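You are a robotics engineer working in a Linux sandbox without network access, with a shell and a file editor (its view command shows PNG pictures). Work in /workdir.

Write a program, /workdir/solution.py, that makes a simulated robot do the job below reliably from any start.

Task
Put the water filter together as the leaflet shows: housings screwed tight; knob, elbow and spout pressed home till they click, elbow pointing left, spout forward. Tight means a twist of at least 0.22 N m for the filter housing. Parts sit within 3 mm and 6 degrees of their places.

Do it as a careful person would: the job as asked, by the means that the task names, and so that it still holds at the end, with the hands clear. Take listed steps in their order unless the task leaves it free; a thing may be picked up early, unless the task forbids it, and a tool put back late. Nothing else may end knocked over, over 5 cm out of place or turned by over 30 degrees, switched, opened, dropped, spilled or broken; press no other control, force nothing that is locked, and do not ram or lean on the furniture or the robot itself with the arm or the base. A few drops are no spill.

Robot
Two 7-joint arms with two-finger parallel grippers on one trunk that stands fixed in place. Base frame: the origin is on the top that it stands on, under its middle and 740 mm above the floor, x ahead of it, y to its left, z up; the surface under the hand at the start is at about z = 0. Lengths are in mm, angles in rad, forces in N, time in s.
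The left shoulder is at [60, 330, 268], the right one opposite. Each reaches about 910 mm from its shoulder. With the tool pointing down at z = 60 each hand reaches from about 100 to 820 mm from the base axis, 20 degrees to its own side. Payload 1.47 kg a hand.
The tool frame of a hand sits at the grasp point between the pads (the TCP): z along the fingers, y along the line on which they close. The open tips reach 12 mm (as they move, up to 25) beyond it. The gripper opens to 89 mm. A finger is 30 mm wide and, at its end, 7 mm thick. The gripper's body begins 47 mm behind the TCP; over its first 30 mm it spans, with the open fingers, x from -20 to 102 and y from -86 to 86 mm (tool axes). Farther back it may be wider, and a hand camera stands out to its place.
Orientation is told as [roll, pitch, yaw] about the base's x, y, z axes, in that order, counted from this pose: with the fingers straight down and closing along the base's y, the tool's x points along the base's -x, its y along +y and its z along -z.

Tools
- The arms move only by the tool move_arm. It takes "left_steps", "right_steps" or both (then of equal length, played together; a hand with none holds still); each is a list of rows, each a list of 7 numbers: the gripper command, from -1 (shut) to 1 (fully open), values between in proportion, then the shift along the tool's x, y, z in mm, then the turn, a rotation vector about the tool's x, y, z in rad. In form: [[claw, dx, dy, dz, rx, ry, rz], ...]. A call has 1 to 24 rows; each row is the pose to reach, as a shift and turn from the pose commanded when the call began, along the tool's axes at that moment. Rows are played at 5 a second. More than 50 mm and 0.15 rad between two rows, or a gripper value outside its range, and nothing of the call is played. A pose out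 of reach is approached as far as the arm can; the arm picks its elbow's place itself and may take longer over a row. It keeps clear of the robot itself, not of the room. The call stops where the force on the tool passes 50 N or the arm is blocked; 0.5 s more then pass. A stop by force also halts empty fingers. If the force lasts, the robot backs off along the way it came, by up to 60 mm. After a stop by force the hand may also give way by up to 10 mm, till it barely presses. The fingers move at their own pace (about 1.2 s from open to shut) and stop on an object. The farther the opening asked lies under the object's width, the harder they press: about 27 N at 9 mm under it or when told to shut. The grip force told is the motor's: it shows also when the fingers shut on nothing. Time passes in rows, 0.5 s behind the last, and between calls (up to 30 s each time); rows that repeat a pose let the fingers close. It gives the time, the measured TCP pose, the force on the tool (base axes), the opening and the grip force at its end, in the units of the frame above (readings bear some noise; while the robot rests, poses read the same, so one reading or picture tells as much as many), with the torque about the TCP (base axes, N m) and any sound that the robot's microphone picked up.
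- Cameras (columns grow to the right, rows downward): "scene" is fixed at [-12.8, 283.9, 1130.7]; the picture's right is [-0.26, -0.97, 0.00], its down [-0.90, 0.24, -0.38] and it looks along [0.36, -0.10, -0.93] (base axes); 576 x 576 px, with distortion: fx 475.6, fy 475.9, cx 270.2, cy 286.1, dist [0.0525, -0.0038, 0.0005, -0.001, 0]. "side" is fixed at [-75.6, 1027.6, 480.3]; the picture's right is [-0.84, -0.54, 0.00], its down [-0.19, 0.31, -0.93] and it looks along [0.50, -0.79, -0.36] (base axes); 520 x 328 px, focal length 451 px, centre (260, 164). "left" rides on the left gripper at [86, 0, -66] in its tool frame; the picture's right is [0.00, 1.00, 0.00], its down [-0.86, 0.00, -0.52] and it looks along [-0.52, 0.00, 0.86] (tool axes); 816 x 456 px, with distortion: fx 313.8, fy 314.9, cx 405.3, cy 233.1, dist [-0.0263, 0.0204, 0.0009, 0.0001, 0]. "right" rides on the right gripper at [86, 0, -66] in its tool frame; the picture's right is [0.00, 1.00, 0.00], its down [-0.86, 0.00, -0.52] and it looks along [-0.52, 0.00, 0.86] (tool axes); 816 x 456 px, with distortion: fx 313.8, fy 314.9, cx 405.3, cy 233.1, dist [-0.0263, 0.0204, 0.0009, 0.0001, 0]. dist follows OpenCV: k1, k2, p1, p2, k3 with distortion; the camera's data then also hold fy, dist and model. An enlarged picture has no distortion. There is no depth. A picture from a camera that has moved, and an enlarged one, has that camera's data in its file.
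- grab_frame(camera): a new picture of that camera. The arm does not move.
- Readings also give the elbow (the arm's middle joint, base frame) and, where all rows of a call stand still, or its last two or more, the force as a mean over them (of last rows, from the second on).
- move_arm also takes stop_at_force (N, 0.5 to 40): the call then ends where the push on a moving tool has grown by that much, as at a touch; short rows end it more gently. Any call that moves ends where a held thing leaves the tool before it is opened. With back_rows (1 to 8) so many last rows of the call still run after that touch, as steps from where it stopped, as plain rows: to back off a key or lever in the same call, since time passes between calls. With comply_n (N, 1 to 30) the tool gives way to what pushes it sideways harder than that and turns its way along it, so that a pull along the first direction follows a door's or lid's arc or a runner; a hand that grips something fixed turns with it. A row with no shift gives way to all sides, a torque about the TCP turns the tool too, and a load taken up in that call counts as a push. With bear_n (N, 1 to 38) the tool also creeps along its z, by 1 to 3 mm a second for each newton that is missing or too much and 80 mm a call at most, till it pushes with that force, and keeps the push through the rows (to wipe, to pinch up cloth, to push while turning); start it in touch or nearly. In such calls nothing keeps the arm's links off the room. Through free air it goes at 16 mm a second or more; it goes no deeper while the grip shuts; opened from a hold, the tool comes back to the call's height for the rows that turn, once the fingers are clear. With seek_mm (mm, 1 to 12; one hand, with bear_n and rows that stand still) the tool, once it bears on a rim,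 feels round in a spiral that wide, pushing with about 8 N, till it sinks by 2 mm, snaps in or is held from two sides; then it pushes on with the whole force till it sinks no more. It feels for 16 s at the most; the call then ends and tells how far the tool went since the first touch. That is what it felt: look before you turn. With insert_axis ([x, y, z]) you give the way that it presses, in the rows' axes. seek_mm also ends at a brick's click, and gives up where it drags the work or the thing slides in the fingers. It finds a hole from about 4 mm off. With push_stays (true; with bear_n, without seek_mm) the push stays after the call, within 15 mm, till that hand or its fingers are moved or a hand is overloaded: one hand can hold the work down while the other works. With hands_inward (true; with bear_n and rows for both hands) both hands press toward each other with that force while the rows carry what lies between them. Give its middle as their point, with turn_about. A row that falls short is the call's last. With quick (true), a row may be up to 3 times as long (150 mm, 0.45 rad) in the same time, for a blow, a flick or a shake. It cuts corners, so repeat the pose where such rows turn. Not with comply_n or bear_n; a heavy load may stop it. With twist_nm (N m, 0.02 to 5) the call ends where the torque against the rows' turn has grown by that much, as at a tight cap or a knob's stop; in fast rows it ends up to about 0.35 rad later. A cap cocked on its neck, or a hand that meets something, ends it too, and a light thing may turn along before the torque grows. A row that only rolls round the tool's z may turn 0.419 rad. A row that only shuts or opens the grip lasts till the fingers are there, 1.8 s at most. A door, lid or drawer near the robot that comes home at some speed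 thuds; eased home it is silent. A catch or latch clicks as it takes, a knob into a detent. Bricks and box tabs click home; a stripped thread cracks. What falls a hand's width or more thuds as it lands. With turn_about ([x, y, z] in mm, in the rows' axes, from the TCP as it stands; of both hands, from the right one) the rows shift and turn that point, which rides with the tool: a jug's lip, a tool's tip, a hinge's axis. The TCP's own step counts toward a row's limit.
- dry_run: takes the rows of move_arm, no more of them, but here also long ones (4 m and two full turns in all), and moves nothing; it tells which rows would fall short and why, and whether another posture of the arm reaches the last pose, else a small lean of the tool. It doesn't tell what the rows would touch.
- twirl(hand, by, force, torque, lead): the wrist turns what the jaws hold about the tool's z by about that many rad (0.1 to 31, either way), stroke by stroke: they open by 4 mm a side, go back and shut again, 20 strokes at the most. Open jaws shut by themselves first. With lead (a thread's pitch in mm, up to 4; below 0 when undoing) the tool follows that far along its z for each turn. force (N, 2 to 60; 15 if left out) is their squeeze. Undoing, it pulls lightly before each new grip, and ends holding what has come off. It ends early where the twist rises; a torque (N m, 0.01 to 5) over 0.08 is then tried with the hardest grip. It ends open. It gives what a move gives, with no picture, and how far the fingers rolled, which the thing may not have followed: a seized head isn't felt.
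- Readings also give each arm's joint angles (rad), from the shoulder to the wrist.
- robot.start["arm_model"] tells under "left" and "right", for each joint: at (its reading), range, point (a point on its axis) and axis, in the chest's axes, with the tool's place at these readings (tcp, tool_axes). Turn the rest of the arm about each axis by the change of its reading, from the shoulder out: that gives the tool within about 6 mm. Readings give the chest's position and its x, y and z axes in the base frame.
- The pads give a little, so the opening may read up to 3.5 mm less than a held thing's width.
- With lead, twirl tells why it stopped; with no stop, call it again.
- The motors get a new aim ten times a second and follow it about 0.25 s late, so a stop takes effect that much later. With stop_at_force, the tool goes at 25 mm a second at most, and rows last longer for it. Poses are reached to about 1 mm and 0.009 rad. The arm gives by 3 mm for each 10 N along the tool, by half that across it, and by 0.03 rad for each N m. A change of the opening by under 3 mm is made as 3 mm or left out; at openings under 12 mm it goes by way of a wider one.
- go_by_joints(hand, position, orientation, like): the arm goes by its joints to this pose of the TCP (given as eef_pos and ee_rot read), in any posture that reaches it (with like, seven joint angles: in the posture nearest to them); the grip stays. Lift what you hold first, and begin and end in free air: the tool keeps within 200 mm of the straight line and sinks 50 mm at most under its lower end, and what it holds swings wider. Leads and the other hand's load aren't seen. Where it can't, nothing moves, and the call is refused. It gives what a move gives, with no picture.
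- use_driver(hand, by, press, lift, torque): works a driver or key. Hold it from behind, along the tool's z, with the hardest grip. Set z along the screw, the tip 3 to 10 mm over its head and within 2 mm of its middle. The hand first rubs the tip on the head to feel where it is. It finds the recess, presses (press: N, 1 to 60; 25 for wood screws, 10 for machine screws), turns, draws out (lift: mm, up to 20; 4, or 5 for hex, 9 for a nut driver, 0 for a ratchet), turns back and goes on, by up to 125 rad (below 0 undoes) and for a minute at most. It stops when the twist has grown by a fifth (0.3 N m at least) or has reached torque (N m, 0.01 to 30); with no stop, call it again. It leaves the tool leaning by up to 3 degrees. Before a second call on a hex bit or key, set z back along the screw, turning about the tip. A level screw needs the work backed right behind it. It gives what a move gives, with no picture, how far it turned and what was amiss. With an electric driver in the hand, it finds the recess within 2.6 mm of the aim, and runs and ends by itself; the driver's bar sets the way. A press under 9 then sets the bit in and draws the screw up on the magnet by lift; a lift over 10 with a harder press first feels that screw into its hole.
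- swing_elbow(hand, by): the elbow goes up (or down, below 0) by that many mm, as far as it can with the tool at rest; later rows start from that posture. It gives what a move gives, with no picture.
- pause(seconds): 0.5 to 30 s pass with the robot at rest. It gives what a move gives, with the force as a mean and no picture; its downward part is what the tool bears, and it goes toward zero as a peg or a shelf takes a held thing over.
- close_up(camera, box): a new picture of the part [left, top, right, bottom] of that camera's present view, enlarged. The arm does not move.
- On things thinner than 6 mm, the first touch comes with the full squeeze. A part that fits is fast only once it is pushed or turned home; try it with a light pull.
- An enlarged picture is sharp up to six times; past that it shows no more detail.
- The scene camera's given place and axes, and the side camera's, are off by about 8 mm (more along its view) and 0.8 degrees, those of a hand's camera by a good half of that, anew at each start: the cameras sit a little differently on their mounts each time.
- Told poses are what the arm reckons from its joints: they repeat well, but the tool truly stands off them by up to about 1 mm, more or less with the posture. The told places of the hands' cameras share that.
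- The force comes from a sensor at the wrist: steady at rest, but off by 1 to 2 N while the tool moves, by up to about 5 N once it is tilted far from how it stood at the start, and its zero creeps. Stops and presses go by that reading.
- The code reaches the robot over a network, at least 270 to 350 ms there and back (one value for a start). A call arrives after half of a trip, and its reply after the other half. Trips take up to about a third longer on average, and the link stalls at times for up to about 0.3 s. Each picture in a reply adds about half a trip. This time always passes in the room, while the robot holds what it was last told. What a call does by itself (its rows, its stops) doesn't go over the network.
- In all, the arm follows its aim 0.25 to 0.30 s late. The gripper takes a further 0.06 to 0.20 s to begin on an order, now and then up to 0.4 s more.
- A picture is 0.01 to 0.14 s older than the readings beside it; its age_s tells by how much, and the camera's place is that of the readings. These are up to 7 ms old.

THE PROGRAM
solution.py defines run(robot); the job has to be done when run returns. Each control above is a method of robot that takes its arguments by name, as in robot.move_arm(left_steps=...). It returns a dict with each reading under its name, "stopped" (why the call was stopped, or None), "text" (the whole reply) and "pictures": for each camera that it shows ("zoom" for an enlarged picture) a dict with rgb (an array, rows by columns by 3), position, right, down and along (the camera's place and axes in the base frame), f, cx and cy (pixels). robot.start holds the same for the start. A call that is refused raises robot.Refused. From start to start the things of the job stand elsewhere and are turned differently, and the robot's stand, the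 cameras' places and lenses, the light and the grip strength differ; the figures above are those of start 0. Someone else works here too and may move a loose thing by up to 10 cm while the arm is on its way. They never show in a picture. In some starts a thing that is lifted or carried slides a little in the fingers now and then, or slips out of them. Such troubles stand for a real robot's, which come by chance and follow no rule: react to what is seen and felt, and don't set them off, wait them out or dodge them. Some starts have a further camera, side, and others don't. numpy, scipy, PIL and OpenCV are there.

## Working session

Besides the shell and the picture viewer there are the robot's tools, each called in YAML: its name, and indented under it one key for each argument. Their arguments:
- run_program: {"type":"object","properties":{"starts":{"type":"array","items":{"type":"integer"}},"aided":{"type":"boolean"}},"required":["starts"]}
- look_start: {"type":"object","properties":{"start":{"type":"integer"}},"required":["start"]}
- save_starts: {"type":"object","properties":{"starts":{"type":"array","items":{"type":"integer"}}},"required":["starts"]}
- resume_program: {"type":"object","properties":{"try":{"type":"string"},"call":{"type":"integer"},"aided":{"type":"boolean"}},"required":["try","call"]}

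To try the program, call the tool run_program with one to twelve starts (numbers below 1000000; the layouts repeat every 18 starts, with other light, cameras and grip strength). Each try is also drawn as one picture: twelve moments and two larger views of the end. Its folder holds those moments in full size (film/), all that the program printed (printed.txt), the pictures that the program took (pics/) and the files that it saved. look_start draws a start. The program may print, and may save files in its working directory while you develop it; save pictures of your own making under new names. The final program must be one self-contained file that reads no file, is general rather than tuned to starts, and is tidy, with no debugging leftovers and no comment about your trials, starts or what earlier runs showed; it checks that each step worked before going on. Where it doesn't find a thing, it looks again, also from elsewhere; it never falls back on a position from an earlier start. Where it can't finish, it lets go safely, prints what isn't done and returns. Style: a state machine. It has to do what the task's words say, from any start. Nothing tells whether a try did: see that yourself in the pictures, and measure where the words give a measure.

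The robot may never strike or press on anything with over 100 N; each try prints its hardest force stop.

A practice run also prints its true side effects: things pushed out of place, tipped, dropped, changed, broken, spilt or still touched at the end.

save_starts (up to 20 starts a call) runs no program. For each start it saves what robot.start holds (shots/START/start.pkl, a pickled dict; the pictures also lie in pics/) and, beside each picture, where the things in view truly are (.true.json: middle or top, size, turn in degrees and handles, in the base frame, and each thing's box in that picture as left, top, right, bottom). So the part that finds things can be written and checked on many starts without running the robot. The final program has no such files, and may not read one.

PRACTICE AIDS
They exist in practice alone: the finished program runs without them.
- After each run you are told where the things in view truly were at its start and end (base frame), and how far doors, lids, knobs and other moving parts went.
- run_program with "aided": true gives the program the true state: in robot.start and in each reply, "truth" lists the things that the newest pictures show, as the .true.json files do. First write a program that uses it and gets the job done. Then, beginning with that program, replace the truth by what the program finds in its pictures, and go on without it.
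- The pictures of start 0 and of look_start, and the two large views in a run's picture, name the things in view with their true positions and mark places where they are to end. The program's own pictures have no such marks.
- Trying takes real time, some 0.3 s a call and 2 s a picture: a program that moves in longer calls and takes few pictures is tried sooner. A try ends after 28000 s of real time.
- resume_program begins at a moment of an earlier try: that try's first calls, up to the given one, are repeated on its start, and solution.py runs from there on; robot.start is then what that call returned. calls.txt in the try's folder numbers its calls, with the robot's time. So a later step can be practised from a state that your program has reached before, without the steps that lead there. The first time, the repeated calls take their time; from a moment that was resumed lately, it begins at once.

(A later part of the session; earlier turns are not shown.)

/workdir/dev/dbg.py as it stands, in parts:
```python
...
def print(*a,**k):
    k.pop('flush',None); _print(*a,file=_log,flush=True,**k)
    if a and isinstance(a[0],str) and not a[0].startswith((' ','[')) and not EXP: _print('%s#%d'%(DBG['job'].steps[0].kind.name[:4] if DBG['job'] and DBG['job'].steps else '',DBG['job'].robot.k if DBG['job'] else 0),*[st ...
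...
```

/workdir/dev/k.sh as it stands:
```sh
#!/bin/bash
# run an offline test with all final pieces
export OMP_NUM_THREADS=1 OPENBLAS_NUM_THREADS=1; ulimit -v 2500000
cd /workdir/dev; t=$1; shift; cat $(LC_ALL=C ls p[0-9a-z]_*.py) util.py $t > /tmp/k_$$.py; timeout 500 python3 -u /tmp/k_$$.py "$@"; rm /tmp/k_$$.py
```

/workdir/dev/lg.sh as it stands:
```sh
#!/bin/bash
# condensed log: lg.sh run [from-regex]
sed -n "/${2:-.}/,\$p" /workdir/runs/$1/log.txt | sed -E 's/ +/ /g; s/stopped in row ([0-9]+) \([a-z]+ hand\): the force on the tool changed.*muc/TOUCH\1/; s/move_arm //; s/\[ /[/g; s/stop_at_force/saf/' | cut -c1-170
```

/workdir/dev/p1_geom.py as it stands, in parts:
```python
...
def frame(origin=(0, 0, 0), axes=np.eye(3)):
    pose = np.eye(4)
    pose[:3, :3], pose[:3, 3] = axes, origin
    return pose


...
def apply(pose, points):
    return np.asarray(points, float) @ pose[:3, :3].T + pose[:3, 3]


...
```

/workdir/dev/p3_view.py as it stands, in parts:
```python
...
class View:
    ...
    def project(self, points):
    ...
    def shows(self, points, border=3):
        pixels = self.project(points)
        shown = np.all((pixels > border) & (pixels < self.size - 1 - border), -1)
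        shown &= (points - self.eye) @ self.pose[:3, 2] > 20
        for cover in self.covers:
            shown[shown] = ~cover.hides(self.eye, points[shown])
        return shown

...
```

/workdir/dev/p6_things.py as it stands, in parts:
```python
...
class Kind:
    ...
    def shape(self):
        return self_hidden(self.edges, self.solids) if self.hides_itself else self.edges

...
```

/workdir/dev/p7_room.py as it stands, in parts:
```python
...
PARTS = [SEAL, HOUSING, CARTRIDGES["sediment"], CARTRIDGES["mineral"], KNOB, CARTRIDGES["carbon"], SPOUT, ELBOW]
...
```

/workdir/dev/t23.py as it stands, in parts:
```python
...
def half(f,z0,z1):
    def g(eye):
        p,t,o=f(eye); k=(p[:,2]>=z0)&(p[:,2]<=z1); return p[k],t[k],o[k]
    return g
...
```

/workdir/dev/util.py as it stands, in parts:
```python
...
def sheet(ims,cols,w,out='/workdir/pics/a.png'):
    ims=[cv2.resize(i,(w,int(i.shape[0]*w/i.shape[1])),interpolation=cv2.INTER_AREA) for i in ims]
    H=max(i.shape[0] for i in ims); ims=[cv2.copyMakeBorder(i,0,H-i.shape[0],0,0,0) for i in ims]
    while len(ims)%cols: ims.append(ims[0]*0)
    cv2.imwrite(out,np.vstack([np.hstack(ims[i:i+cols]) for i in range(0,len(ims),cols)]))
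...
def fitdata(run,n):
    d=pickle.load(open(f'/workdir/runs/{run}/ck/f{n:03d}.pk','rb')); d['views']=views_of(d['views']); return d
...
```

```bash
cd /workdir/dev; grep -h "closely" ../runs/02[79]_*/log.txt | awk '{print $3,$4}' | sort | uniq -c; cat > t35.py <<'E'
ims=[]
for run,n in [('029_start180',13),('029_start180',15),('029_start185',126),('029_start185',130),('029_start189',112),('029_start189',116),('029_start196',125)]:
    im=cv2.imread(f'/workdir/runs/{run}/f{n:03d}.jpg'); im=cv2.copyMakeBorder(im,0,0,0,max(0,2448-im.shape[1]),0); ims.append(im[:,:2448])
sheet(ims,1,1300)
E
./k.sh t35.py
```

```text
     19 elbow False
     21 elbow True
      3 housing False
     45 housing True
      7 knob False
     43 knob True
      3 mineral cartridge
      1 seal False
      2 seal True
      5 sediment cartridge
     17 spout False
     40 spout True
```

View /workdir/pics/a.png

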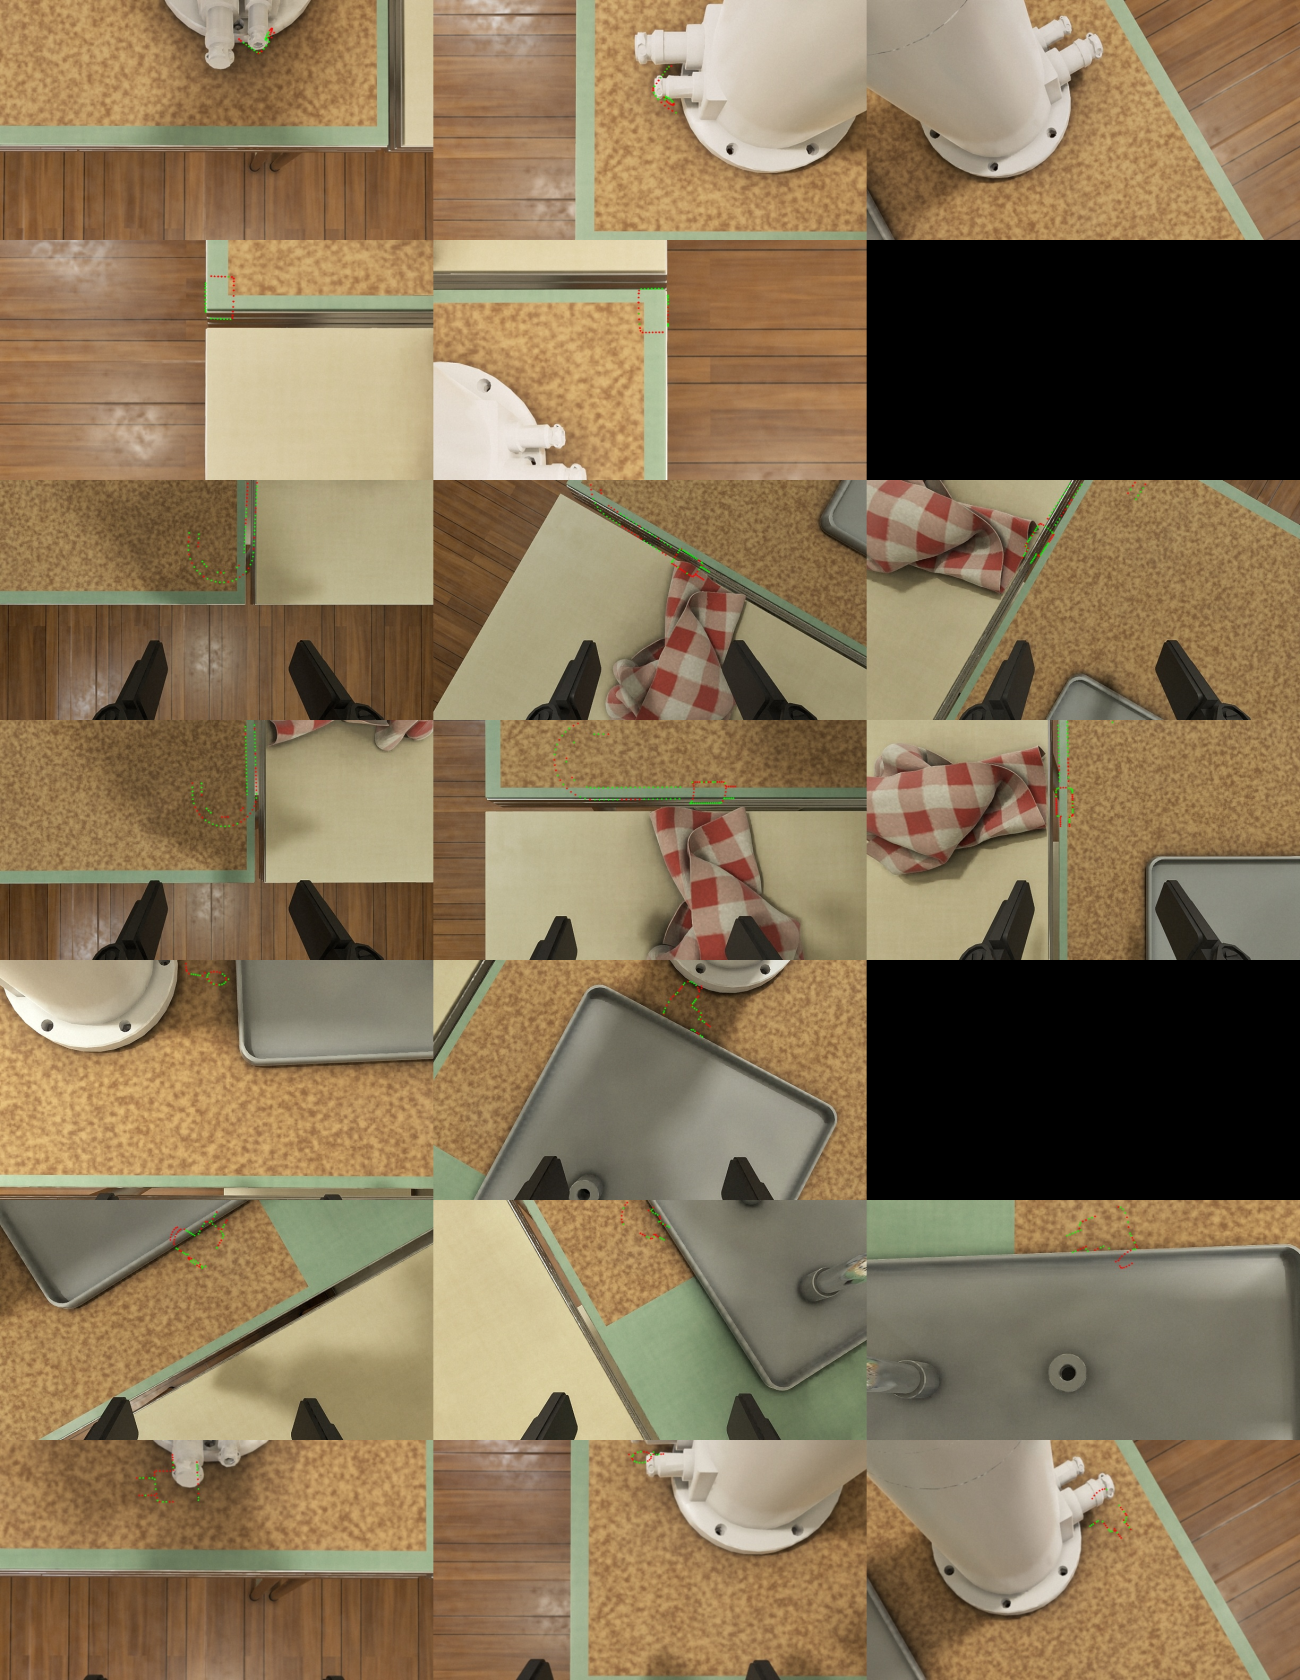

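```bash
cd /workdir/dev; cat > t36.py <<'E'
K={k.name:k for k in PARTS}
def num(s): return np.array(s.replace('[','').replace(']','').split(),float)
R=[]
for f in sorted(glob.glob('/workdir/runs/02[479]_*/log.txt')):
    for l in open(f):
        m=re.match(r'\s+closely (\d+) (.*?) (True|False) (\[.*?\]) (\[.*?\]) -> (\[.*?\]) (\[.*?\]) ?(?:true .* d(\[.*\]))?',l)
        if not m: continue
        P=frame(num(m[6]),Rotation.from_euler('xyz',num(m[7]),degrees=True).as_matrix())
        R.append((f.split('/')[3],int(m[1]),m[2],m[3]=='True',P,np.linalg.norm(num(m[8])) if m[8] else -1))
pickle.dump(R,open('/tmp/closely.pkl','wb'))
def core(kind):
    return np.concatenate([apply(s.pose,np.outer(np.linspace(-.7,.7,2+int(s.half[2]/4))*s.half[2],Z)) for s in kind.solids])
crops={}
for run,n,name,ok,P,d in R:
    if name not in('knob','elbow','spout'): continue
    V=fitdata(run,n)['views']; pts=apply(P,core(K[name])); C=[]
    for v in V:
        s=v.shows(pts); px=v.project(pts[s]).round().astype(int); sm=cv2.GaussianBlur(v.rgb.astype(np.float32),(0,0),.9)+10; C+=[*sm[px[:,1],px[:,0]]]
    if not C: continue
    C=np.array(C); S=C.sum(1); blue=(C[:,2]-C[:,0])/S; pl=(abs(C[:,1]-C[:,0])+abs(C[:,1]-C[:,2]))/S; gr=(C[:,1]-np.maximum(C[:,0],C[:,2]))/S
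    print(name,'%5.0f'%d,run[4:],n,ok,'blue',np.percentile(blue,[25,50,75]),'green',np.percentile(gr,[25,50,75]),'lum',np.percentile(S/3,[25,75]).round())
    if 0<=d<15:
        v=V[0]; px=v.project(pts); c=px.mean(0).astype(int); r=int(max(np.ptp(px,axis=0).max()*.7+30,60)); im=cv2.copyMakeBorder(v.rgb[:,:,::-1].copy(),300,300,300,300,0)
        crops.setdefault(name,[]).append(im[c[1]+300-r:c[1]+300+r,c[0]+300-r:c[0]+300+r])
sheet([c for k in crops for c in crops[k][::max(1,len(crops[k])//8)][:8] if c.size],8,160)
E
./k.sh t36.py | sort -k1,1 -k2,2n | awk '{c[$1 ($2<15)]++; if (c[$1 ($2<15)]<=40 && (c[$1 ($2<15)]%2==0 || $1=="elbow" && $2<15)) print}' | cut -c1-130
```

```text
elbow     1 start56 23 True blue [-0.03 -0.02 -0.02] green [-0.01  0.    0.  ] lum [75. 91.]
elbow     2 start108 23 True blue [0.   0.01 0.01] green [0.   0.01 0.01] lum [84. 94.]
elbow     2 start108 24 True blue [0.   0.01 0.02] green [0.   0.01 0.01] lum [85. 94.]
elbow     2 start56 22 True blue [-0.03 -0.02 -0.02] green [-0.  0.  0.] lum [75. 93.]
elbow     3 start108 22 True blue [0.   0.01 0.01] green [0.01 0.01 0.01] lum [84. 92.]
elbow     4 start108 10 True blue [-0.01 -0.   -0.  ] green [0.01 0.01 0.01] lum [65. 91.]
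elbow     4 start108 25 True blue [0.   0.01 0.01] green [0.01 0.01 0.01] lum [82. 97.]
elbow    16 start61 21 True blue [-0.17 -0.03 -0.01] green [-0.07 -0.01  0.  ] lum [59. 90.]
elbow    55 start108 6 True blue [-0.19 -0.18 -0.18] green [-0.08 -0.07 -0.07] lum [ 89. 110.]
elbow   114 start108 9 True blue [-0.17 -0.16 -0.06] green [-0.06 -0.06  0.02] lum [132. 145.]
elbow   206 start108 8 True blue [-0.18 -0.17 -0.16] green [-0.07 -0.07 -0.06] lum [76. 96.]
elbow   326 start56 21 True blue [-0.18 -0.18  0.06] green [-0.08 -0.08 -0.05] lum [ 87. 116.]
elbow   383 start189 118 True blue [-0.21 -0.21 -0.2 ] green [-0.1  -0.09 -0.09] lum [116. 135.]
elbow   551 start196 126 False blue [-0.22 -0.22 -0.21] green [-0.11 -0.1  -0.1 ] lum [70. 79.]
elbow   555 start189 116 True blue [-0.21 -0.21 -0.2 ] green [-0.1  -0.09 -0.08] lum [107. 136.]
elbow   590 start189 113 False blue [-0.05 -0.05 -0.03] green [0.01 0.04 0.05] lum [ 76. 102.]
elbow   614 start189 109 False blue [-0.22 -0.22 -0.21] green [-0.1 -0.1 -0.1] lum [80. 92.]
elbow   620 start189 111 False blue [-0.22 -0.21 -0.2 ] green [-0.1  -0.1  -0.09] lum [124. 144.]
elbow   664 start189 108 False blue [-0.22 -0.21 -0.2 ] green [-0.1  -0.09 -0.08] lum [134. 148.]
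elbow   691 start196 131 False blue [-0.14 -0.07 -0.04] green [-0.06 -0.02  0.04] lum [102. 149.]
elbow   716 start196 130 False blue [-0.21 -0.2  -0.06] green [-0.1  -0.09 -0.02] lum [120. 166.]
elbow   753 start189 114 False blue [-0.2  -0.19 -0.06] green [-0.09 -0.08 -0.02] lum [ 89. 173.]
elbow   773 start196 124 False blue [-0.21 -0.21 -0.19] green [-0.1  -0.09 -0.08] lum [126. 152.]
knob    -1 start20 3 True blue [0.18 0.19 0.2 ] green [-0.12 -0.1  -0.1 ] lum [106. 120.]
knob    -1 start22 3 True blue [0.21 0.22 0.23] green [-0.13 -0.12 -0.11] lum [114. 118.]
knob    -1 start25 3 True blue [0.21 0.22 0.22] green [-0.12 -0.12 -0.11] lum [101. 123.]
knob    -1 start29 3 True blue [0.15 0.18 0.2 ] green [-0.11 -0.1  -0.08] lum [78. 85.]
knob    -1 start31 6 True blue [0.21 0.21 0.21] green [-0.12 -0.12 -0.11] lum [103. 119.]
knob    -1 start33 3 True blue [0.21 0.22 0.22] green [-0.12 -0.11 -0.11] lum [100. 126.]
knob     0 start37 41 True blue [0.09 0.21 0.24] green [-0.12 -0.11 -0.05] lum [ 75. 116.]
knob     1 start134 13 True blue [0.19 0.21 0.21] green [-0.11 -0.11 -0.09] lum [ 85. 105.]
knob     1 start134 18 True blue [0.18 0.2  0.21] green [-0.11 -0.11 -0.09] lum [ 89. 113.]
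knob     1 start134 6 True blue [0.17 0.17 0.22] green [-0.11 -0.09 -0.09] lum [ 94. 114.]
knob     1 start180 19 True blue [0.2  0.22 0.22] green [-0.12 -0.12 -0.11] lum [133. 153.]
knob     1 start181 3 True blue [0.2  0.21 0.21] green [-0.11 -0.1  -0.1 ] lum [ 97. 123.]
knob     1 start188 3 True blue [0.2  0.21 0.23] green [-0.12 -0.11 -0.11] lum [110. 121.]
knob     1 start194 6 True blue [0.18 0.18 0.19] green [-0.1  -0.1  -0.09] lum [75. 83.]
knob     1 start37 35 True blue [0.2  0.2  0.22] green [-0.1 -0.1 -0.1] lum [107. 114.]
knob     1 start37 51 True blue [0.19 0.2  0.21] green [-0.1  -0.1  -0.09] lum [ 88. 110.]
knob     1 start37 58 True blue [0.19 0.2  0.21] green [-0.1  -0.1  -0.09] lum [103. 112.]
knob     1 start40 38 True blue [0.2  0.21 0.22] green [-0.12 -0.11 -0.11] lum [120. 128.]
knob     1 start40 40 True blue [0.2  0.21 0.22] green [-0.12 -0.11 -0.1 ] lum [124. 135.]
knob     1 start40 42 True blue [0.2  0.21 0.22] green [-0.12 -0.11 -0.1 ] lum [116. 130.]
knob   148 start180 18 False blue [-0.08 -0.06 -0.05] green [-0.02 -0.02 -0.02] lum [168. 190.]
knob   423 start180 17 False blue [-0.06 -0.05 -0.04] green [-0.02 -0.01 -0.01] lum [ 86. 141.]
knob   717 start180 13 True blue [-0.06 -0.04 -0.02] green [-0.02 -0.02 -0.01] lum [178. 220.]
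knob   740 start180 14 True blue [-0.17 -0.15 -0.14] green [-0.12 -0.09 -0.09] lum [121. 150.]
knob   827 start180 15 True blue [-0.03 -0.03 -0.03] green [0.03 0.03 0.03] lum [179. 189.]
spout    -1 start19 131 True blue [-0.06 -0.05 -0.04] green [-0.03 -0.01  0.02] lum [ 74. 143.]
spout    -1 start29 118 True blue [-0.04 -0.03 -0.03] green [-0.01 -0.   -0.  ] lum [ 92. 130.]
spout    -1 start29 120 True blue [-0.03 -0.03 -0.03] green [-0. -0. -0.] lum [100. 141.]
spout    -1 start29 122 True blue [-0.04 -0.03 -0.03] green [-0.01 -0.   -0.  ] lum [ 94. 133.]
spout     1 start83 8 True blue [-0.08 -0.06 -0.05] green [-0.03 -0.03 -0.02] lum [133. 172.]
spout     3 start103 32 True blue [-0.04 -0.04 -0.03] green [-0.01 -0.01 -0.01] lum [123. 155.]
spout     4 start77 5 True blue [-0.06 -0.05 -0.04] green [-0.02 -0.02 -0.01] lum [109. 158.]
spout     4 start77 7 True blue [-0.07 -0.05 -0.04] green [-0.03 -0.02 -0.01] lum [115. 167.]
spout   263 start99 22 False blue [0.02 0.03 0.04] green [0.   0.02 0.03] lum [ 95. 120.]
spout   289 start83 27 True blue [-0.21 -0.17 -0.04] green [-0.1  -0.08 -0.01] lum [117. 154.]
spout   290 start77 9 True blue [-0.2  -0.14 -0.1 ] green [-0.09 -0.07 -0.03] lum [ 95. 123.]
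spout   290 start83 24 True blue [-0.2  -0.08 -0.04] green [-0.09 -0.04 -0.01] lum [100. 158.]
spout   304 start83 21 True blue [-0.2  -0.04 -0.03] green [-0.09  0.03  0.04] lum [127. 160.]
spout   307 start83 34 True blue [-0.21 -0.2  -0.05] green [-0.1  -0.09 -0.01] lum [ 92. 140.]
spout   347 start77 11 True blue [-0.2  -0.1  -0.02] green [-0.09 -0.03  0.03] lum [106. 139.]
spout   363 start83 31 True blue [-0.2  -0.11 -0.03] green [-0.09 -0.04  0.02] lum [127. 162.]
spout   414 start83 25 True blue [-0.2  -0.04 -0.03] green [-0.09  0.03  0.03] lum [122. 165.]
spout   451 start77 13 True blue [-0.19 -0.03 -0.02] green [-0.08  0.04  0.04] lum [119. 151.]
spout   453 start77 15 True blue [-0.18 -0.03 -0.02] green [-0.07  0.03  0.04] lum [117. 143.]
spout   460 start99 33 True blue [-0.13  0.    0.02] green [-0.03  0.    0.01] lum [ 98. 143.]
spout   549 start180 113 False blue [-0.21 -0.06 -0.06] green [-0.1  -0.02 -0.01] lum [ 70. 125.]
spout   580 start185 124 False blue [-0.19 -0.09 -0.04] green [-0.08 -0.02  0.05] lum [ 94. 134.]
spout   589 start185 125 False blue [-0.21 -0.04 -0.03] green [-0.09  0.04  0.05] lum [ 96. 131.]
spout   626 start99 25 True blue [-0.1  -0.03 -0.01] green [-0.04  0.01  0.02] lum [ 97. 143.]
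spout   626 start99 28 True blue [-0.03 -0.01  0.  ] green [-0.    0.02  0.02] lum [112. 186.]
spout   627 start99 26 True blue [-0.08 -0.02  0.  ] green [-0.03  0.01  0.02] lum [106. 153.]
spout   649 start185 133 True blue [-0.2  -0.1  -0.03] green [-0.09 -0.02  0.05] lum [ 93. 133.]
spout   662 start180 116 False blue [-0.23 -0.21 -0.08] green [-0.11 -0.09 -0.02] lum [ 98. 123.]
```

View /workdir/pics/a.png

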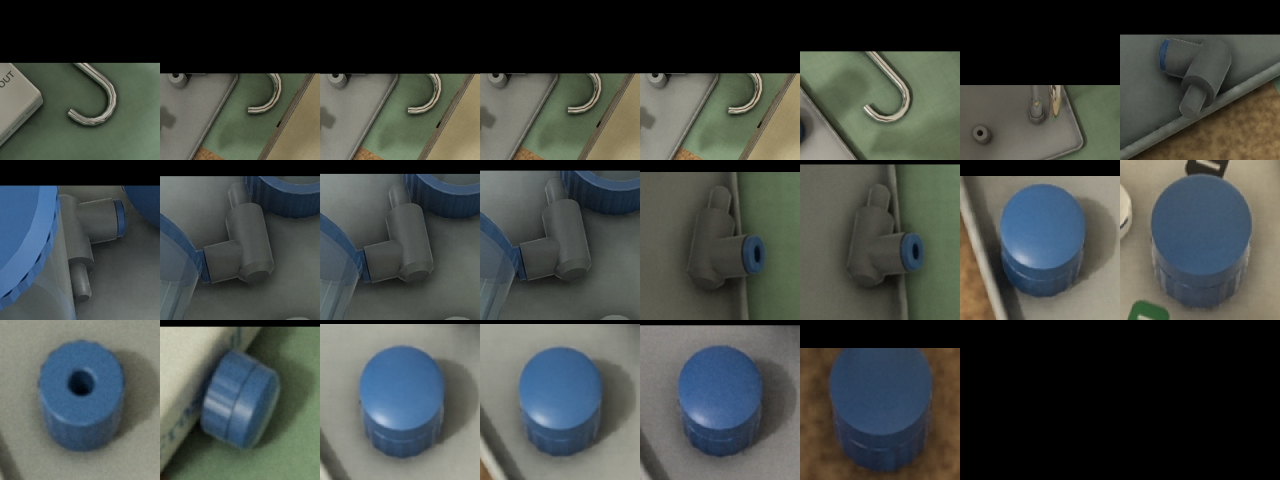

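```bash
cd /workdir/dev; ./lg.sh 029_start190 | awk '/^\[6[6-9][0-9] /{p=1} p' | head -100 | cut -c1-160
```

```text
[664 t1189 cpu89] GRIP right elbow
 #666 {'saf': 6} at [235.6 -643.3 56.4] op 31.6 F[-0.1 0.4 -0.2] T[-0.01, -0.01, 0.01] 
[669 t1198 cpu89] CARRY right elbow
 to base [212.2 -350.6 48. ] [0.2 0. -141.9]
[671 t1201 cpu90] ALIGN right elbow
 fit 100 find_again m0.64 n115 moved [-1.4 -0.4 0.4] [-0. 0.2 -0.1] -> [335.2 -271.3 0.4] [0.1 0.2 38. ]
 fit 101 measure_hold m0.45 n30 moved [0. 0.5 -0.3] [0.2 0.1 1.3] -> [197.9 -361.1 136.5] [-0. -0. -140.7]
 #676 {'saf': 6} at [196.4 -372.9 112.9] op 16.0 F[-0.4 0.5 -0.4] T[-0.02, -0.05, 0.0] tip [-0.5 0. 12.7]
 fit 102 find_again m0.60 n35 moved [0.9 0.1 0.8] [-0.1 0.1 0.1] -> [336.1 -271.2 0.8] [-0. 0.1 38.2]
 fit 103 measure_hold m0.42 n28 moved [0.1 0.2 -0.2] [0.1 -0.1 0.7] -> [197. -361.5 95.2] [-0.2 0.1 -140.9]
 fit 104 measure_hold m0.42 n28 moved [0.1 0.2 -0.2] [0. -0.1 0.8] -> [197. -361.4 95.2] [-0.2 0.1 -140.9]
 fit 105 measure_hold m0.20 n16 moved [4. -0.6 6.4] [-0.3 0.4 -0.4] -> [201. -362.3 87.9] [-0.3 -0.6 -142. ]
 #681 {'saf': 6} at [195.7 -373.8 103.8] op 16.0 F[-0.2 0.4 -0.4] T[-0.02, -0.04, 0.0] tip [0.2 0.4 4.2]
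[681 t1212 cpu90] PRESS right elbow
 #682 {'saf': 5} at [195.8 -373.9 100.6] op 16.0 F[0. 0.5 -0.3] T[-0.01, -0.02, 0.01] tip [0.2 0.3 1. ]
 #683 {'saf': 5} at [196. -374.3 98.7] op 16.0 F[-0.5 0.4 0.2] T[-0.01, -0.06, 0.0] TOUCH4 tip [0.3 0.8 -0.9]
 fit 106 measure_hold m0.40 n27 moved [0. 0. 0.] [0.1 -0.1 0.4] -> [196.9 -362.8 81.1] [-0.2 0.3 -141.6]
 fit 107 measure_hold m0.49 n31 moved [-0.2 -0.3 0.4] [-0.1 0.4 0.8] -> [196.7 -363.2 81.5] [-0.3 -0.3 -141.2]
 fit 108 measure_hold m0.16 n14 moved [3.3 -0.2 5.2] [2.6 -3.8 -1.1] -> [200.3 -363.1 72.2] [0.1 4.7 -143.1]
 #686 {'bear_n': 9, 'seek_mm': 4} at [190.2 -375.9 89.7] op 16.0 F[2.3 5.8 5.6] T[0.3, -0.28, 0.08] tip [5.1 -3.7 -9.1]
 #688 {'saf': 7} at [190. -375.7 90.1] op 16.0 F[-0.6 1.4 2.3] T[0.01, -0.07, 0.05] tip [5.6 -4. -9. ]
 fit 109 measure_hold m0.28 n21 moved [-1. -1.8 -0.4] [-0.3 0.5 -1.5] -> [189.4 -365.8 72.2] [-0.5 0.6 -139.1]
 #692 {'saf': 17} at [188.5 -374. 84.2] op 16.0 F[-0.1 1.5 1.6] T[0.03, -0.04, 0.06] TOUCH9 tip [7.2 -4.4 -15.3]
 #693 {'saf': 24} at [188.3 -374.3 84. ] op 16.0 F[-0.1 2.6 2.4] T[0.07, -0.05, 0.09] TOUCH8 tip [7.3 -4.3 -15.3]
 #699 {'saf': 32} at [218.6 -361.2 101.9] op 0.0 F[-0.7 2.4 4.2] T[0.05, -0.04, -0.03] stopped in row 17 (right hand): the force on the tool changed by as mu ['
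[701 t1258 cpu90] RELEASE right elbow
[704 t1263 cpu90] VERIFY right elbow
 fit 110 find_again m0.62 n158 moved [0.5 0.4 0.4] [0. 0.3 -0.1] -> [335.7 -270.9 0.4] [0.2 0.2 37.9]
 fit 111 find_again m0.54 n54 moved [-0. 0.8 -0.6] [0.2 -0.2 -6.4] -> [204.5 -354.8 56.4] [-0.2 0.1 -148.5]
 true [205. -355. 56.] y30.0 t0 d[-0.5 0.2 0.4]
verify: the elbow is not home
[708 t1266 cpu91] RECOVER right elbow
[709 t1268 cpu91] SURVEY right elbow
 survey 2 3 views
 found base [335.5 -270.4 1.9] [0.2 0.2 38.2] True T [337. -271. 31.] y38.0 t0 d[-1.2 0.5 41.6]
 found spout [351.1 -628.7 20. ] [0.4 1.9 -96.9] True T [345. -659. 88.] y-4.0 t2 d[1.9 0.2 -1.2]
[721 t1294 cpu92] MAKE_ROOM right elbow
[721 t1294 cpu92] INSPECT right elbow
[721 t1294 cpu92] CHOOSE right elbow
 chose right elbow [212. -350.2 48.4] [-0.2 0.1 -148.5] grip cost 6 rise 31.0
[721 t1294 cpu93] APPROACH right elbow
 fit 112 find_again m0.54 n45 moved [0.3 -0.2 -0.2] [0. 0.1 -0.6] -> [204.9 -355. 56.1] [-0.3 0.1 -149.1]
 true [205. -355. 56.] y30.0 t0 d[-0.1 0. 0.1]
 fit 113 find_again m0.64 n51 moved [-0. 0.1 -0.6] [0. 0.1 -0.3] -> [204.8 -354.9 55.6] [-0.4 0. -149.4]
 true [205. -355. 56.] y30.0 t0 d[-0.2 0.1 -0.4]
[729 t1306 cpu93] GRIP right elbow
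 #731 {'saf': 6} at [197.3 -374.4 81.8] op 30.8 F[-0.3 0.5 -0.4] T[0.02, -0.04, -0.01] 
[732 t1312 cpu93] PRESS right elbow
 fit 114 measure_hold m0.48 n29 moved [0.1 0.3 0.1] [-0. 0. 0.9] -> [197.1 -359.8 67.7] [-0.6 0.2 -148.5]
 #736 {'saf': 17} at [199.2 -374. 81.7] op 16.8 F[-2.8 1.6 2.5] T[0.02, 0.13, -0.17] TOUCH6 tip [-1. -1.8 -16.9]
[737 t1318 cpu93] RELEASE right elbow
[740 t1323 cpu93] VERIFY right elbow
 fit 115 find_again m0.60 n74 moved [0.5 -0.1 0.3] [0.1 0.1 -0.1] -> [336. -270.5 0.3] [0.1 0.1 38.1]
 fit 116 find_again m0.62 n54 moved [-0.6 0.1 -0.6] [-1.1 0.7 -7.2] -> [204.3 -355.5 55.9] [0.4 -1.3 -149.2]
 true [205. -355. 56.] y30.0 t0 d[-0.7 -0.5 -0.1]
verify: the elbow is not home
[744 t1326 cpu93] RECOVER right elbow
[745 t1328 cpu93] SURVEY right elbow
 survey 3 3 views
 found base [335.4 -270.5 2.1] [0.2 0.1 38.2] True T [337. -271. 31.] y38.0 t0 d[-1.4 0.4 41.8]
[757 t1354 cpu95] MAKE_ROOM right elbow
[757 t1354 cpu95] INSPECT right elbow
[757 t1354 cpu95] CHOOSE right elbow
 chose right elbow [211.7 -351.2 47.7] [0.4 -1.3 -149.2] grip cost 6 rise 31.0
[757 t1354 cpu95] APPROACH right elbow
 fit 117 find_again m0.55 n46 moved [0.3 0.6 0.1] [0.1 -0.2 0.1] -> [204.7 -355. 56. ] [0.4 -1.1 -149.1]
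 true [205. -355. 56.] y30.0 t0 d[-0.3 0. 0. ]
 fit 118 find_again m0.64 n51 moved [-0.1 -0.3 -0.3] [0.3 -0.2 -0.1] -> [204.6 -355.2 55.8] [0.3 -0.8 -149.2]
 true [205. -355. 56.] y30.0 t0 d[-0.4 -0.2 -0.2]
[765 t1365 cpu95] GRIP right elbow
 #767 {'saf': 6} at [197.4 -373.7 82.6] op 30.4 F[-0.4 0.5 -0.1] T[0.0, -0.07, -0.01] 
[768 t1371 cpu95] PRESS right elbow
 fit 119 measure_hold m0.51 n30 moved [-0.3 0.2 0.2] [0.2 -0.7 1.3] -> [196.8 -359.9 68.2] [0.3 0.4 -147.8]
 #772 {'saf': 17} at [199.2 -374. 82.2] op 16.8 F[-0.6 5.4 1.2] T[-0.02, 0.13, -0.23] TOUCH6 tip [-0.8 -1.5 -16.5]
[772 t1376 cpu95] RELEASE right elbow
[775 t1380 cpu95] VERIFY right elbow
 fit 120 find_again m0.52 n70 moved [0.6 0.6 0.3] [0. 0.1 0.1] -> [336. -270. 0.3] [0.1 0.1 38.3]
 fit 121 find_again m0.60 n52 moved [-0.7 0.1 -0.6] [-1.1 0.6 -7.9] -> [204.5 -355.4 56. ] [0.5 -1.2 -149.6]
 true [205. -355. 56.] y30.0 t0 d[-0.5 -0.4 0. ]
verify: the elbow is not home
[779 t1384 cpu95] RECOVER right elbow
[780 t1385 cpu95] SURVEY right elbow
 survey 4 3 views
 found base [335.8 -270.4 1.9] [0.1 0.1 38.2] True T [337. -271. 31.] y38.0 t0 d[-1. 0.5 41.7]
[792 t1412 cpu97] MAKE_ROOM right elbow
[792 t1412 cpu97] INSPECT right elbow
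[792 t1412 cpu97] CHOOSE right elbow
 chose right elbow [211.9 -351.1 47.8] [0.5 -1.2 -149.6] grip cost 6 rise 31.0
[792 t1412 cpu97] APPROACH right elbow
 fit 122 find_again m0.57 n52 moved [0.3 0.5 -0.4] [0.1 -0.2 0.8] -> [204.8 -354.8 55.6] [0.5 -1. -148.8]
 true [205. -355. 56.] y30.0 t0 d[-0.2 0.2 -0.4]
 fit 123 find_again m0.40 n36 moved [-0.1 -0.4 -0. ] [0.2 -0.2 0.1] -> [204.8 -355.2 55.6] [0.4 -0.7 -148.7]
 true [205. -355. 56.] y30.0 t0 d[-0.2 -0.2 -0.4]
[800 t1426 cpu97] GRIP right elbow
 #802 {'saf': 6} at [198.8 -373.7 82.2] op 31.2 F[-0.1 0.7 0. ] T[-0.02, -0.04, 0.02] 
[803 t1432 cpu97] PRESS right elbow
 fit 124 measure_hold m0.46 n45 moved [-0.3 -0.2 -0.1] [0.9 -1.8 -1.3] -> [197.8 -359.8 67.8] [0.5 1.3 -150. ]
 #807 {'saf': 17} at [200.7 -373.5 82.1] op 17.2 F[-0.3 5.5 2.8] T[-0.03, 0.23, -0.3] TOUCH6 tip [-2. -0.9 -16.3]
[807 t1437 cpu97] RELEASE right elbow
[810 t1441 cpu97] VERIFY right elbow
```

```bash
cd /workdir/dev; for r in 181 196 197; do echo == $r; ./lg.sh 029_start$r | awk '/ALIGN .* elbow/{p=1} /INSPECT .* spout|SURVEY .* elbow/{p=0} p' | grep -v "APPROACH\|true" | head -36 | cut -c1-140; done
```

```text
== 181
[647 t1178 cpu89] ALIGN right elbow
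 fit 93 find_again m0.30 n28 moved [-0.9 4.1 -0.3] [-0. -0. 0.] -> [246.6 -670.6 20.7] [-0. -0. -95.8]
 fit 94 measure_hold m0.55 n46 moved [0.3 0. -0.8] [0.2 0.2 0.4] -> [247.8 -674.7 108.9] [0. -0.2 174.7]
 #652 {'saf': 6} at [245.9 -670.7 85.2] op 18.1 F[-2.2 0.1 -0.1] T[-0.03, -0.33, -0.02] tip [0.7 0.1 12.6]
 fit 95 find_again m0.36 n21 moved [0.8 -0.4 0.2] [-0. 0. -0.] -> [247.4 -671. 20.9] [-0. -0. -95.8]
 fit 96 measure_hold m0.61 n49 moved [0. -0.2 -0.1] [-0. 0. -0.4] -> [246.1 -670.7 67.1] [-0. -0.3 173.8]
 #657 {'saf': 6} at [247.4 -670.3 76.8] op 18.1 F[-2.7 0.6 0.1] T[-0.1, -0.42, -0.01] tip [-0.4 -0.7 4. ]
[657 t1189 cpu90] SLIDE right elbow
 #658 {'saf': 5} at [247.3 -670.6 73. ] op 18.1 F[-2.3 0.6 -0.3] T[-0.09, -0.34, -0.02] tip [-0.4 -0.4 0.2]
 #659 {'saf': 5} at [247.5 -670.7 61.2] op 18.1 F[-2.6 0.6 -0.1] T[-0.11, -0.4, -0.02] tip [-0.6 -0.4 -11.6]
 #660 {'saf': 4} at [247.6 -670.9 56.8] op 18.1 F[-2.5 1. 0.3] T[-0.13, -0.37, -0.02] TOUCH6 tip [-0.7 -0.2 -16. ]
[660 t1195 cpu90] RELEASE right elbow
[663 t1199 cpu90] CHOOSE right elbow
 chose right elbow [247.4 -671. 20.9] [0. -0. 174.2] grip cost 6 rise 31.0
 fit 97 find_again m0.61 n54 moved [-0.4 -0.3 -0.7] [0.1 -0.1 0.9] -> [238.4 -670.4 28.2] [-0.1 -0. 175. ]
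 fit 98 find_again m0.60 n54 moved [0.5 0.3 -0.8] [0.1 0. -0.1] -> [238.9 -670.2 27.4] [-0.3 -0. 174.9]
[670 t1208 cpu91] GRIP right elbow
 #672 {'saf': 6} at [221.2 -681.5 53.8] op 31.6 F[-2.3 0. 1.6] T[-0.2, -0.25, -0.22] 
[675 t1216 cpu91] CARRY right elbow
 to base [231.2 -330.2 47.5] [0.1 0.1 -155.4]
[676 t1218 cpu91] ALIGN right elbow
 fit 99 find_again m0.64 n119 moved [-0.4 0.8 0.2] [-0.1 0.1 -0. ] -> [370.4 -280.9 0.2] [-0. 0.1 24.6]
 fit 100 measure_hold m0.60 n34 moved [0.3 -0.2 1.3] [0.1 -0.5 1.6] -> [215.3 -337.7 137.7] [0.4 0.4 -154.1]
 #681 {'saf': 6} at [212.7 -350.5 108.1] op 16.0 F[-2.1 0.6 1.5] T[-0.24, -0.3, -0.13] tip [0.2 -0.3 12.4]
 fit 101 find_again m0.44 n21 moved [0.5 -0.3 0.5] [-0. 0.1 0.1] -> [370.9 -281.2 0.5] [-0. 0.1 24.7]
 fit 102 measure_hold m0.53 n32 moved [-0. 0.1 -0.3] [-0.6 1.1 1.7] -> [214.3 -336.7 94.6] [-0.1 -1.3 -153.4]
 #686 {'saf': 6} at [212.2 -350.8 99.2] op 16.0 F[-2.1 0.7 1.3] T[-0.24, -0.28, -0.13] tip [-0.2 0.1 3.9]
[686 t1230 cpu91] PRESS right elbow
 #687 {'saf': 5} at [212.5 -350.9 96.3] op 16.0 F[-1.6 0.7 1.5] T[-0.27, -0.23, -0.1] tip [-0.5 0.4 0.9]
 #688 {'saf': 5} at [212. -350.6 93.7] op 16.0 F[-2. 0.7 1.3] T[-0.25, -0.28, -0.13] TOUCH4 tip [-0.1 -0.1 -1.6]
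 fit 103 measure_hold m0.58 n34 moved [0.1 -0.2 -0. ] [-0.1 0.1 0.6] -> [214.7 -336.8 80.3] [-0. -0.1 -155.1]
 #691 {'bear_n': 9, 'seek_mm': 4} at [210.7 -350.2 80.4] op 16.0 F[-1.1 1.9 2.9] T[-0.26, -0.22, -0.17] stopped in row 2 (right hand): it sa
 fit 104 measure_hold m0.58 n33 moved [0.2 0.2 0.1] [0.7 -1.7 -1.1] -> [213.7 -336.1 67.2] [-0. 2.1 -156.1]
 #694 {'saf': 17} at [210.9 -350.1 80.3] op 16.0 F[-0.9 2.1 3.1] T[-0.23, -0.15, -0.24] TOUCH6 tip [-1.2 -1.1 -14. ]
[694 t1246 cpu92] RELEASE right elbow
[697 t1250 cpu92] VERIFY right elbow
== 196
[785 t1501 cpu118] ALIGN right elbow
 fit 114 find_again m0.65 n50 moved [-1.2 -1. 0.1] [0.2 0.1 0. ] -> [470.8 -37. 0.1] [-0.2 -0.1 -173.8]
 fit 115 measure_hold m0.48 n44 moved [-0.2 0.1 1.7] [-0.3 2. 1.6] -> [618.9 -34.5 140. ] [-0.2 1.9 7.7]
 #790 {'saf': 6} at [618.6 -34.8 108.5] op 17.9 F[0. -1.1 -0.3] T[0.17, 0.02, 0.01] tip [0.3 1. 11.3]
 fit 116 find_again m0.36 n12 moved [0.4 -0.1 0.3] [0.1 0. -0. ] -> [471.2 -37.1 0.3] [-0.1 -0. -173.8]
 fit 117 measure_hold m0.01 n3 moved [0.4 0.1 1.1] [-0. -0. 0.2] -> [619.4 -34.9 94.6] [0.5 0.1 6.4]
 fit 118 measure_hold m0.01 n4 moved [1.2 0.1 2.4] [-0.7 7.7 0.1] -> [620.3 -34.9 95.9] [0.7 7.8 6.3]
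 fit 119 measure_hold m0.01 n4 moved [3. 0.3 7.9] [0.5 -6. 0.2] -> [622. -34.7 87.4] [0.3 -5.8 6.5]
 #795 {'saf': 6} at [618. -35.2 101.1] op 17.9 F[0. -1.3 -0.3] T[0.19, 0.0, 0.0] tip [-0.3 -0. 3.8]
[795 t1513 cpu119] PRESS right elbow
 #796 {'saf': 5} at [618.3 -34.8 98. ] op 17.9 F[0.1 -1.1 -0.4] T[0.17, 0.02, 0.01] tip [0. 0.3 0.7]
 #797 {'saf': 5} at [617.9 -35. 96.4] op 17.9 F[-0.1 -1.2 -0.5] T[0.16, 0.04, 0.0] TOUCH4 tip [-0.4 0.2 -0.9]
 fit 120 measure_hold m0.00 n0 moved [0.1 0.1 0.3] [0. 0. 0.] -> [618.2 -34.8 81.4] [0. 0.2 6.2]
 fit 121 measure_hold m0.00 n0 moved [0. 0.1 0.3] [0. 0.1 0. ] -> [618.2 -34.8 81.4] [0. 0.2 6.2]
 fit 122 measure_hold m0.00 n0 moved [0.2 0.1 0.2] [0. -0.3 0.1] -> [618.4 -34.8 67.3] [-0. -0.2 6.3]
 #800 {'bear_n': 9, 'seek_mm': 4} at [617.2 -35.5 85.6] op 17.9 F[0.1 -1.4 0.9] T[0.21, 0.07, 0.0] stopped in row 2 (right hand): it sank an
 fit 123 measure_hold m0.53 n41 moved [-1.4 0.6 -0. ] [0.2 -0.1 0.1] -> [616.2 -34.7 70.3] [0.2 -0.4 6.3]
 #803 {'saf': 17} at [618.3 -35.2 85.3] op 17.9 F[-6.1 -5.1 14.8] T[0.06, 0.27, -0.01] tip [-0.8 0.9 -12. ]
 #805 {'saf': 24} at [618.2 -35.6 83.3] op 17.9 F[-10.2 -6.5 22.2] T[0.08, 0.21, -0.04] ['snap'] tip [-0.7 0.6 -14. ]
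[806 t1531 cpu119] RELEASE right elbow
release: the right arm falls short
[808 t1534 cpu119] RECOVER right elbow
== 197
[748 t1423 cpu96] ALIGN right elbow
 fit 96 find_again m0.66 n51 moved [-0.4 -0.7 0.5] [0.2 0.1 0.1] -> [507. -13. 0.5] [-0.2 -0. -166.8]
 fit 97 measure_hold m0.47 n44 moved [-0.2 -0. 1.7] [-0.4 0.6 1.2] -> [653.5 7.1 139.6] [-0. 0.5 14.1]
 #753 {'saf': 6} at [653.7 6. 110. ] op 17.9 F[0.7 -0.1 0.3] T[0.02, 0.12, 0.0] tip [0. -0.7 12.2]
 fit 98 find_again m0.50 n20 moved [0.4 -0.1 0.6] [0.1 -0. -0. ] -> [507.4 -13.1 0.6] [-0.1 0. -166.9]
 fit 99 measure_hold m0.04 n8 moved [-0. -0.1 -0.1] [0.1 -0.2 -0.3] -> [653.6 6. 94.3] [-0.1 -0.1 12.8]
 fit 100 measure_hold m0.05 n8 moved [1.6 0.6 7.8] [0.4 -2.1 0.7] -> [655.2 6.7 102.3] [-0.2 -2. 13.9]
 fit 101 measure_hold m0.00 n0 moved [0.1 0. 0.2] [-0. 0. 0.] -> [653.8 6.1 80.7] [-0.1 0.2 13.2]
 #758 {'saf': 6} at [652.9 7. 100.6] op 17.9 F[0.8 0.2 0.3] T[-0.02, 0.14, 0.01] tip [-0.5 0.3 3.3]
[758 t1435 cpu96] PRESS right elbow
 #759 {'saf': 5} at [653. 7.1 97.9] op 17.9 F[0.7 0.2 0.6] T[-0.02, 0.13, 0.02] tip [-0.4 0.3 0.6]
 #760 {'saf': 5} at [653.7 7.2 92.4] op 17.9 F[1.8 -0.8 0. ] T[-0.11, 0.1, 0.0] TOUCH7 tip [0.6 0.1 -4.9]
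 fit 102 measure_hold m0.00 n0 moved [0. 0. 0.] [0. 0. 0.] -> [653.8 7.2 77.1] [-0.3 -0.2 13.1]
 fit 103 measure_hold m0.00 n0 moved [0. 0. 0.] [0. 0. 0.] -> [653.8 7.2 77.1] [-0.3 -0.2 13.1]
 fit 104 measure_hold m0.00 n0 moved [0. 0. 0.] [0. 0. 0.] -> [653.8 7.2 63.1] [-0.3 -0.2 13.1]
 #763 {'bear_n': 9, 'seek_mm': 4} at [654.3 5.7 82.9] op 17.9 F[1.1 -0.8 2. ] T[-0.11, 0.17, 0.01] stopped in row 2 (right hand): it sank an
 fit 105 measure_hold m0.25 n27 moved [1.3 0.3 0. ] [0.2 -0. -0.3] -> [655.9 6.5 67.6] [1.5 -1.5 12.9]
 #766 {'saf': 17} at [654.7 6.1 81.1] op 17.9 F[1.5 1.5 1.2] T[-0.22, 0.04, -0.01] TOUCH9 ['snap'] tip [3.9 0.2 -16.2]
[766 t1453 cpu96] RELEASE right elbow
[769 t1457 cpu96] VERIFY right elbow
 fit 106 find_again m0.55 n42 moved [-0. -0.4 0.6] [0. 0.2 0. ] -> [507. -13.4 0.6] [-0.1 -0.1 -166.8]
 fit 107 find_again m0.16 n7 moved [-0.3 -0.2 -0.8] [0. -0. -0.] -> [661.6 8.4 55.4] [0.1 0.1 13.2]
verify: the elbow is not where it was
[773 t1460 cpu96] RECOVER right elbow
```

```bash
cd /workdir/dev; cat > t37.py <<'E'
ims=[cv2.imread(f'/workdir/runs/029_start{r}/f{n:03d}.jpg') for r,n in [(196,115),(196,117),(196,123),(197,99),(197,105),(197,107),(190,103),(190,106),(190,109),(181,102),(181,104),(181,106)]]
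sheet(ims,3,520)
E
./k.sh t37.py;  ./lg.sh 029_start181 | awk '/^\[697 /{p=1} /INSPECT .* spout/{p=0} p' | grep -v "APPROACH\|found" | head -60 | cut -c1-140
```

```text
[697 t1250 cpu92] VERIFY right elbow
 fit 105 find_again m0.53 n98 moved [0.6 0.2 0.3] [0.1 0.1 0.2] -> [371. -280.7 0.3] [0.1 0. 24.8]
 fit 106 find_again m0.62 n55 moved [-0.6 0.1 -0.7] [-1.4 0.1 -5.8] -> [223.2 -333.3 55.8] [1.1 -0.7 -161. ]
 true [223. -332. 56.] y19.0 t0 d[0.2 -1.3 -0.2]
verify: the elbow is not home
[701 t1254 cpu92] RECOVER right elbow
[702 t1256 cpu92] SURVEY right elbow
 survey 2 3 views
[713 t1280 cpu94] MAKE_ROOM right elbow
[713 t1280 cpu94] INSPECT right elbow
[713 t1280 cpu94] CHOOSE right elbow
 chose right elbow [231.7 -330.7 48.4] [1.2 -0.7 -162.1] grip cost 6 rise 31.0
 fit 107 find_again m0.55 n50 moved [-0.3 -0.2 -0.3] [0. -0. -0.1] -> [223.2 -333.4 56.2] [1.2 -0.7 -162.2]
 true [223. -332. 56.] y19.0 t0 d[0.2 -1.4 0.2]
 fit 108 find_again m0.56 n52 moved [0.2 0. -0.4] [-0.2 -0.3 0.9] -> [223.4 -333.4 55.8] [1.5 -0.4 -161.2]
 true [223. -332. 56.] y19.0 t0 d[0.4 -1.4 -0.2]
[721 t1294 cpu95] GRIP right elbow
 #723 {'saf': 6} at [211.9 -349.1 82.6] op 31.2 F[-1.9 0.8 1.6] T[-0.27, -0.26, -0.12] 
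[724 t1299 cpu95] PRESS right elbow
 fit 109 measure_hold m0.58 n33 moved [-0.1 0.3 0.2] [-0.3 0.3 2.9] -> [214.5 -335.6 68.1] [1.4 -0.9 -158.4]
 #728 {'saf': 17} at [212.6 -349.4 82.3] op 16.0 F[-1.8 1.8 2.5] T[-0.17, -0.14, -0.27] TOUCH6 tip [-0.4 -0.9 -15.8]
[728 t1304 cpu95] RELEASE right elbow
[731 t1308 cpu95] VERIFY right elbow
 fit 110 find_again m0.52 n99 moved [0.8 0.4 0.3] [0. 0.1 0.2] -> [370.7 -281.1 0.3] [0.1 0.1 24.8]
 fit 111 find_again m0.62 n53 moved [-0.3 0.4 -0.9] [-1.1 0.9 -5.1] -> [223.1 -333.2 55.7] [0.6 -1.3 -160.4]
 true [223. -332. 56.] y19.0 t0 d[0.1 -1.2 -0.3]
verify: the elbow is not home
[735 t1312 cpu96] RECOVER right elbow
[736 t1314 cpu96] SURVEY right elbow
 survey 3 3 views
[747 t1339 cpu98] MAKE_ROOM right elbow
[747 t1339 cpu98] INSPECT right elbow
[747 t1339 cpu98] CHOOSE right elbow
```

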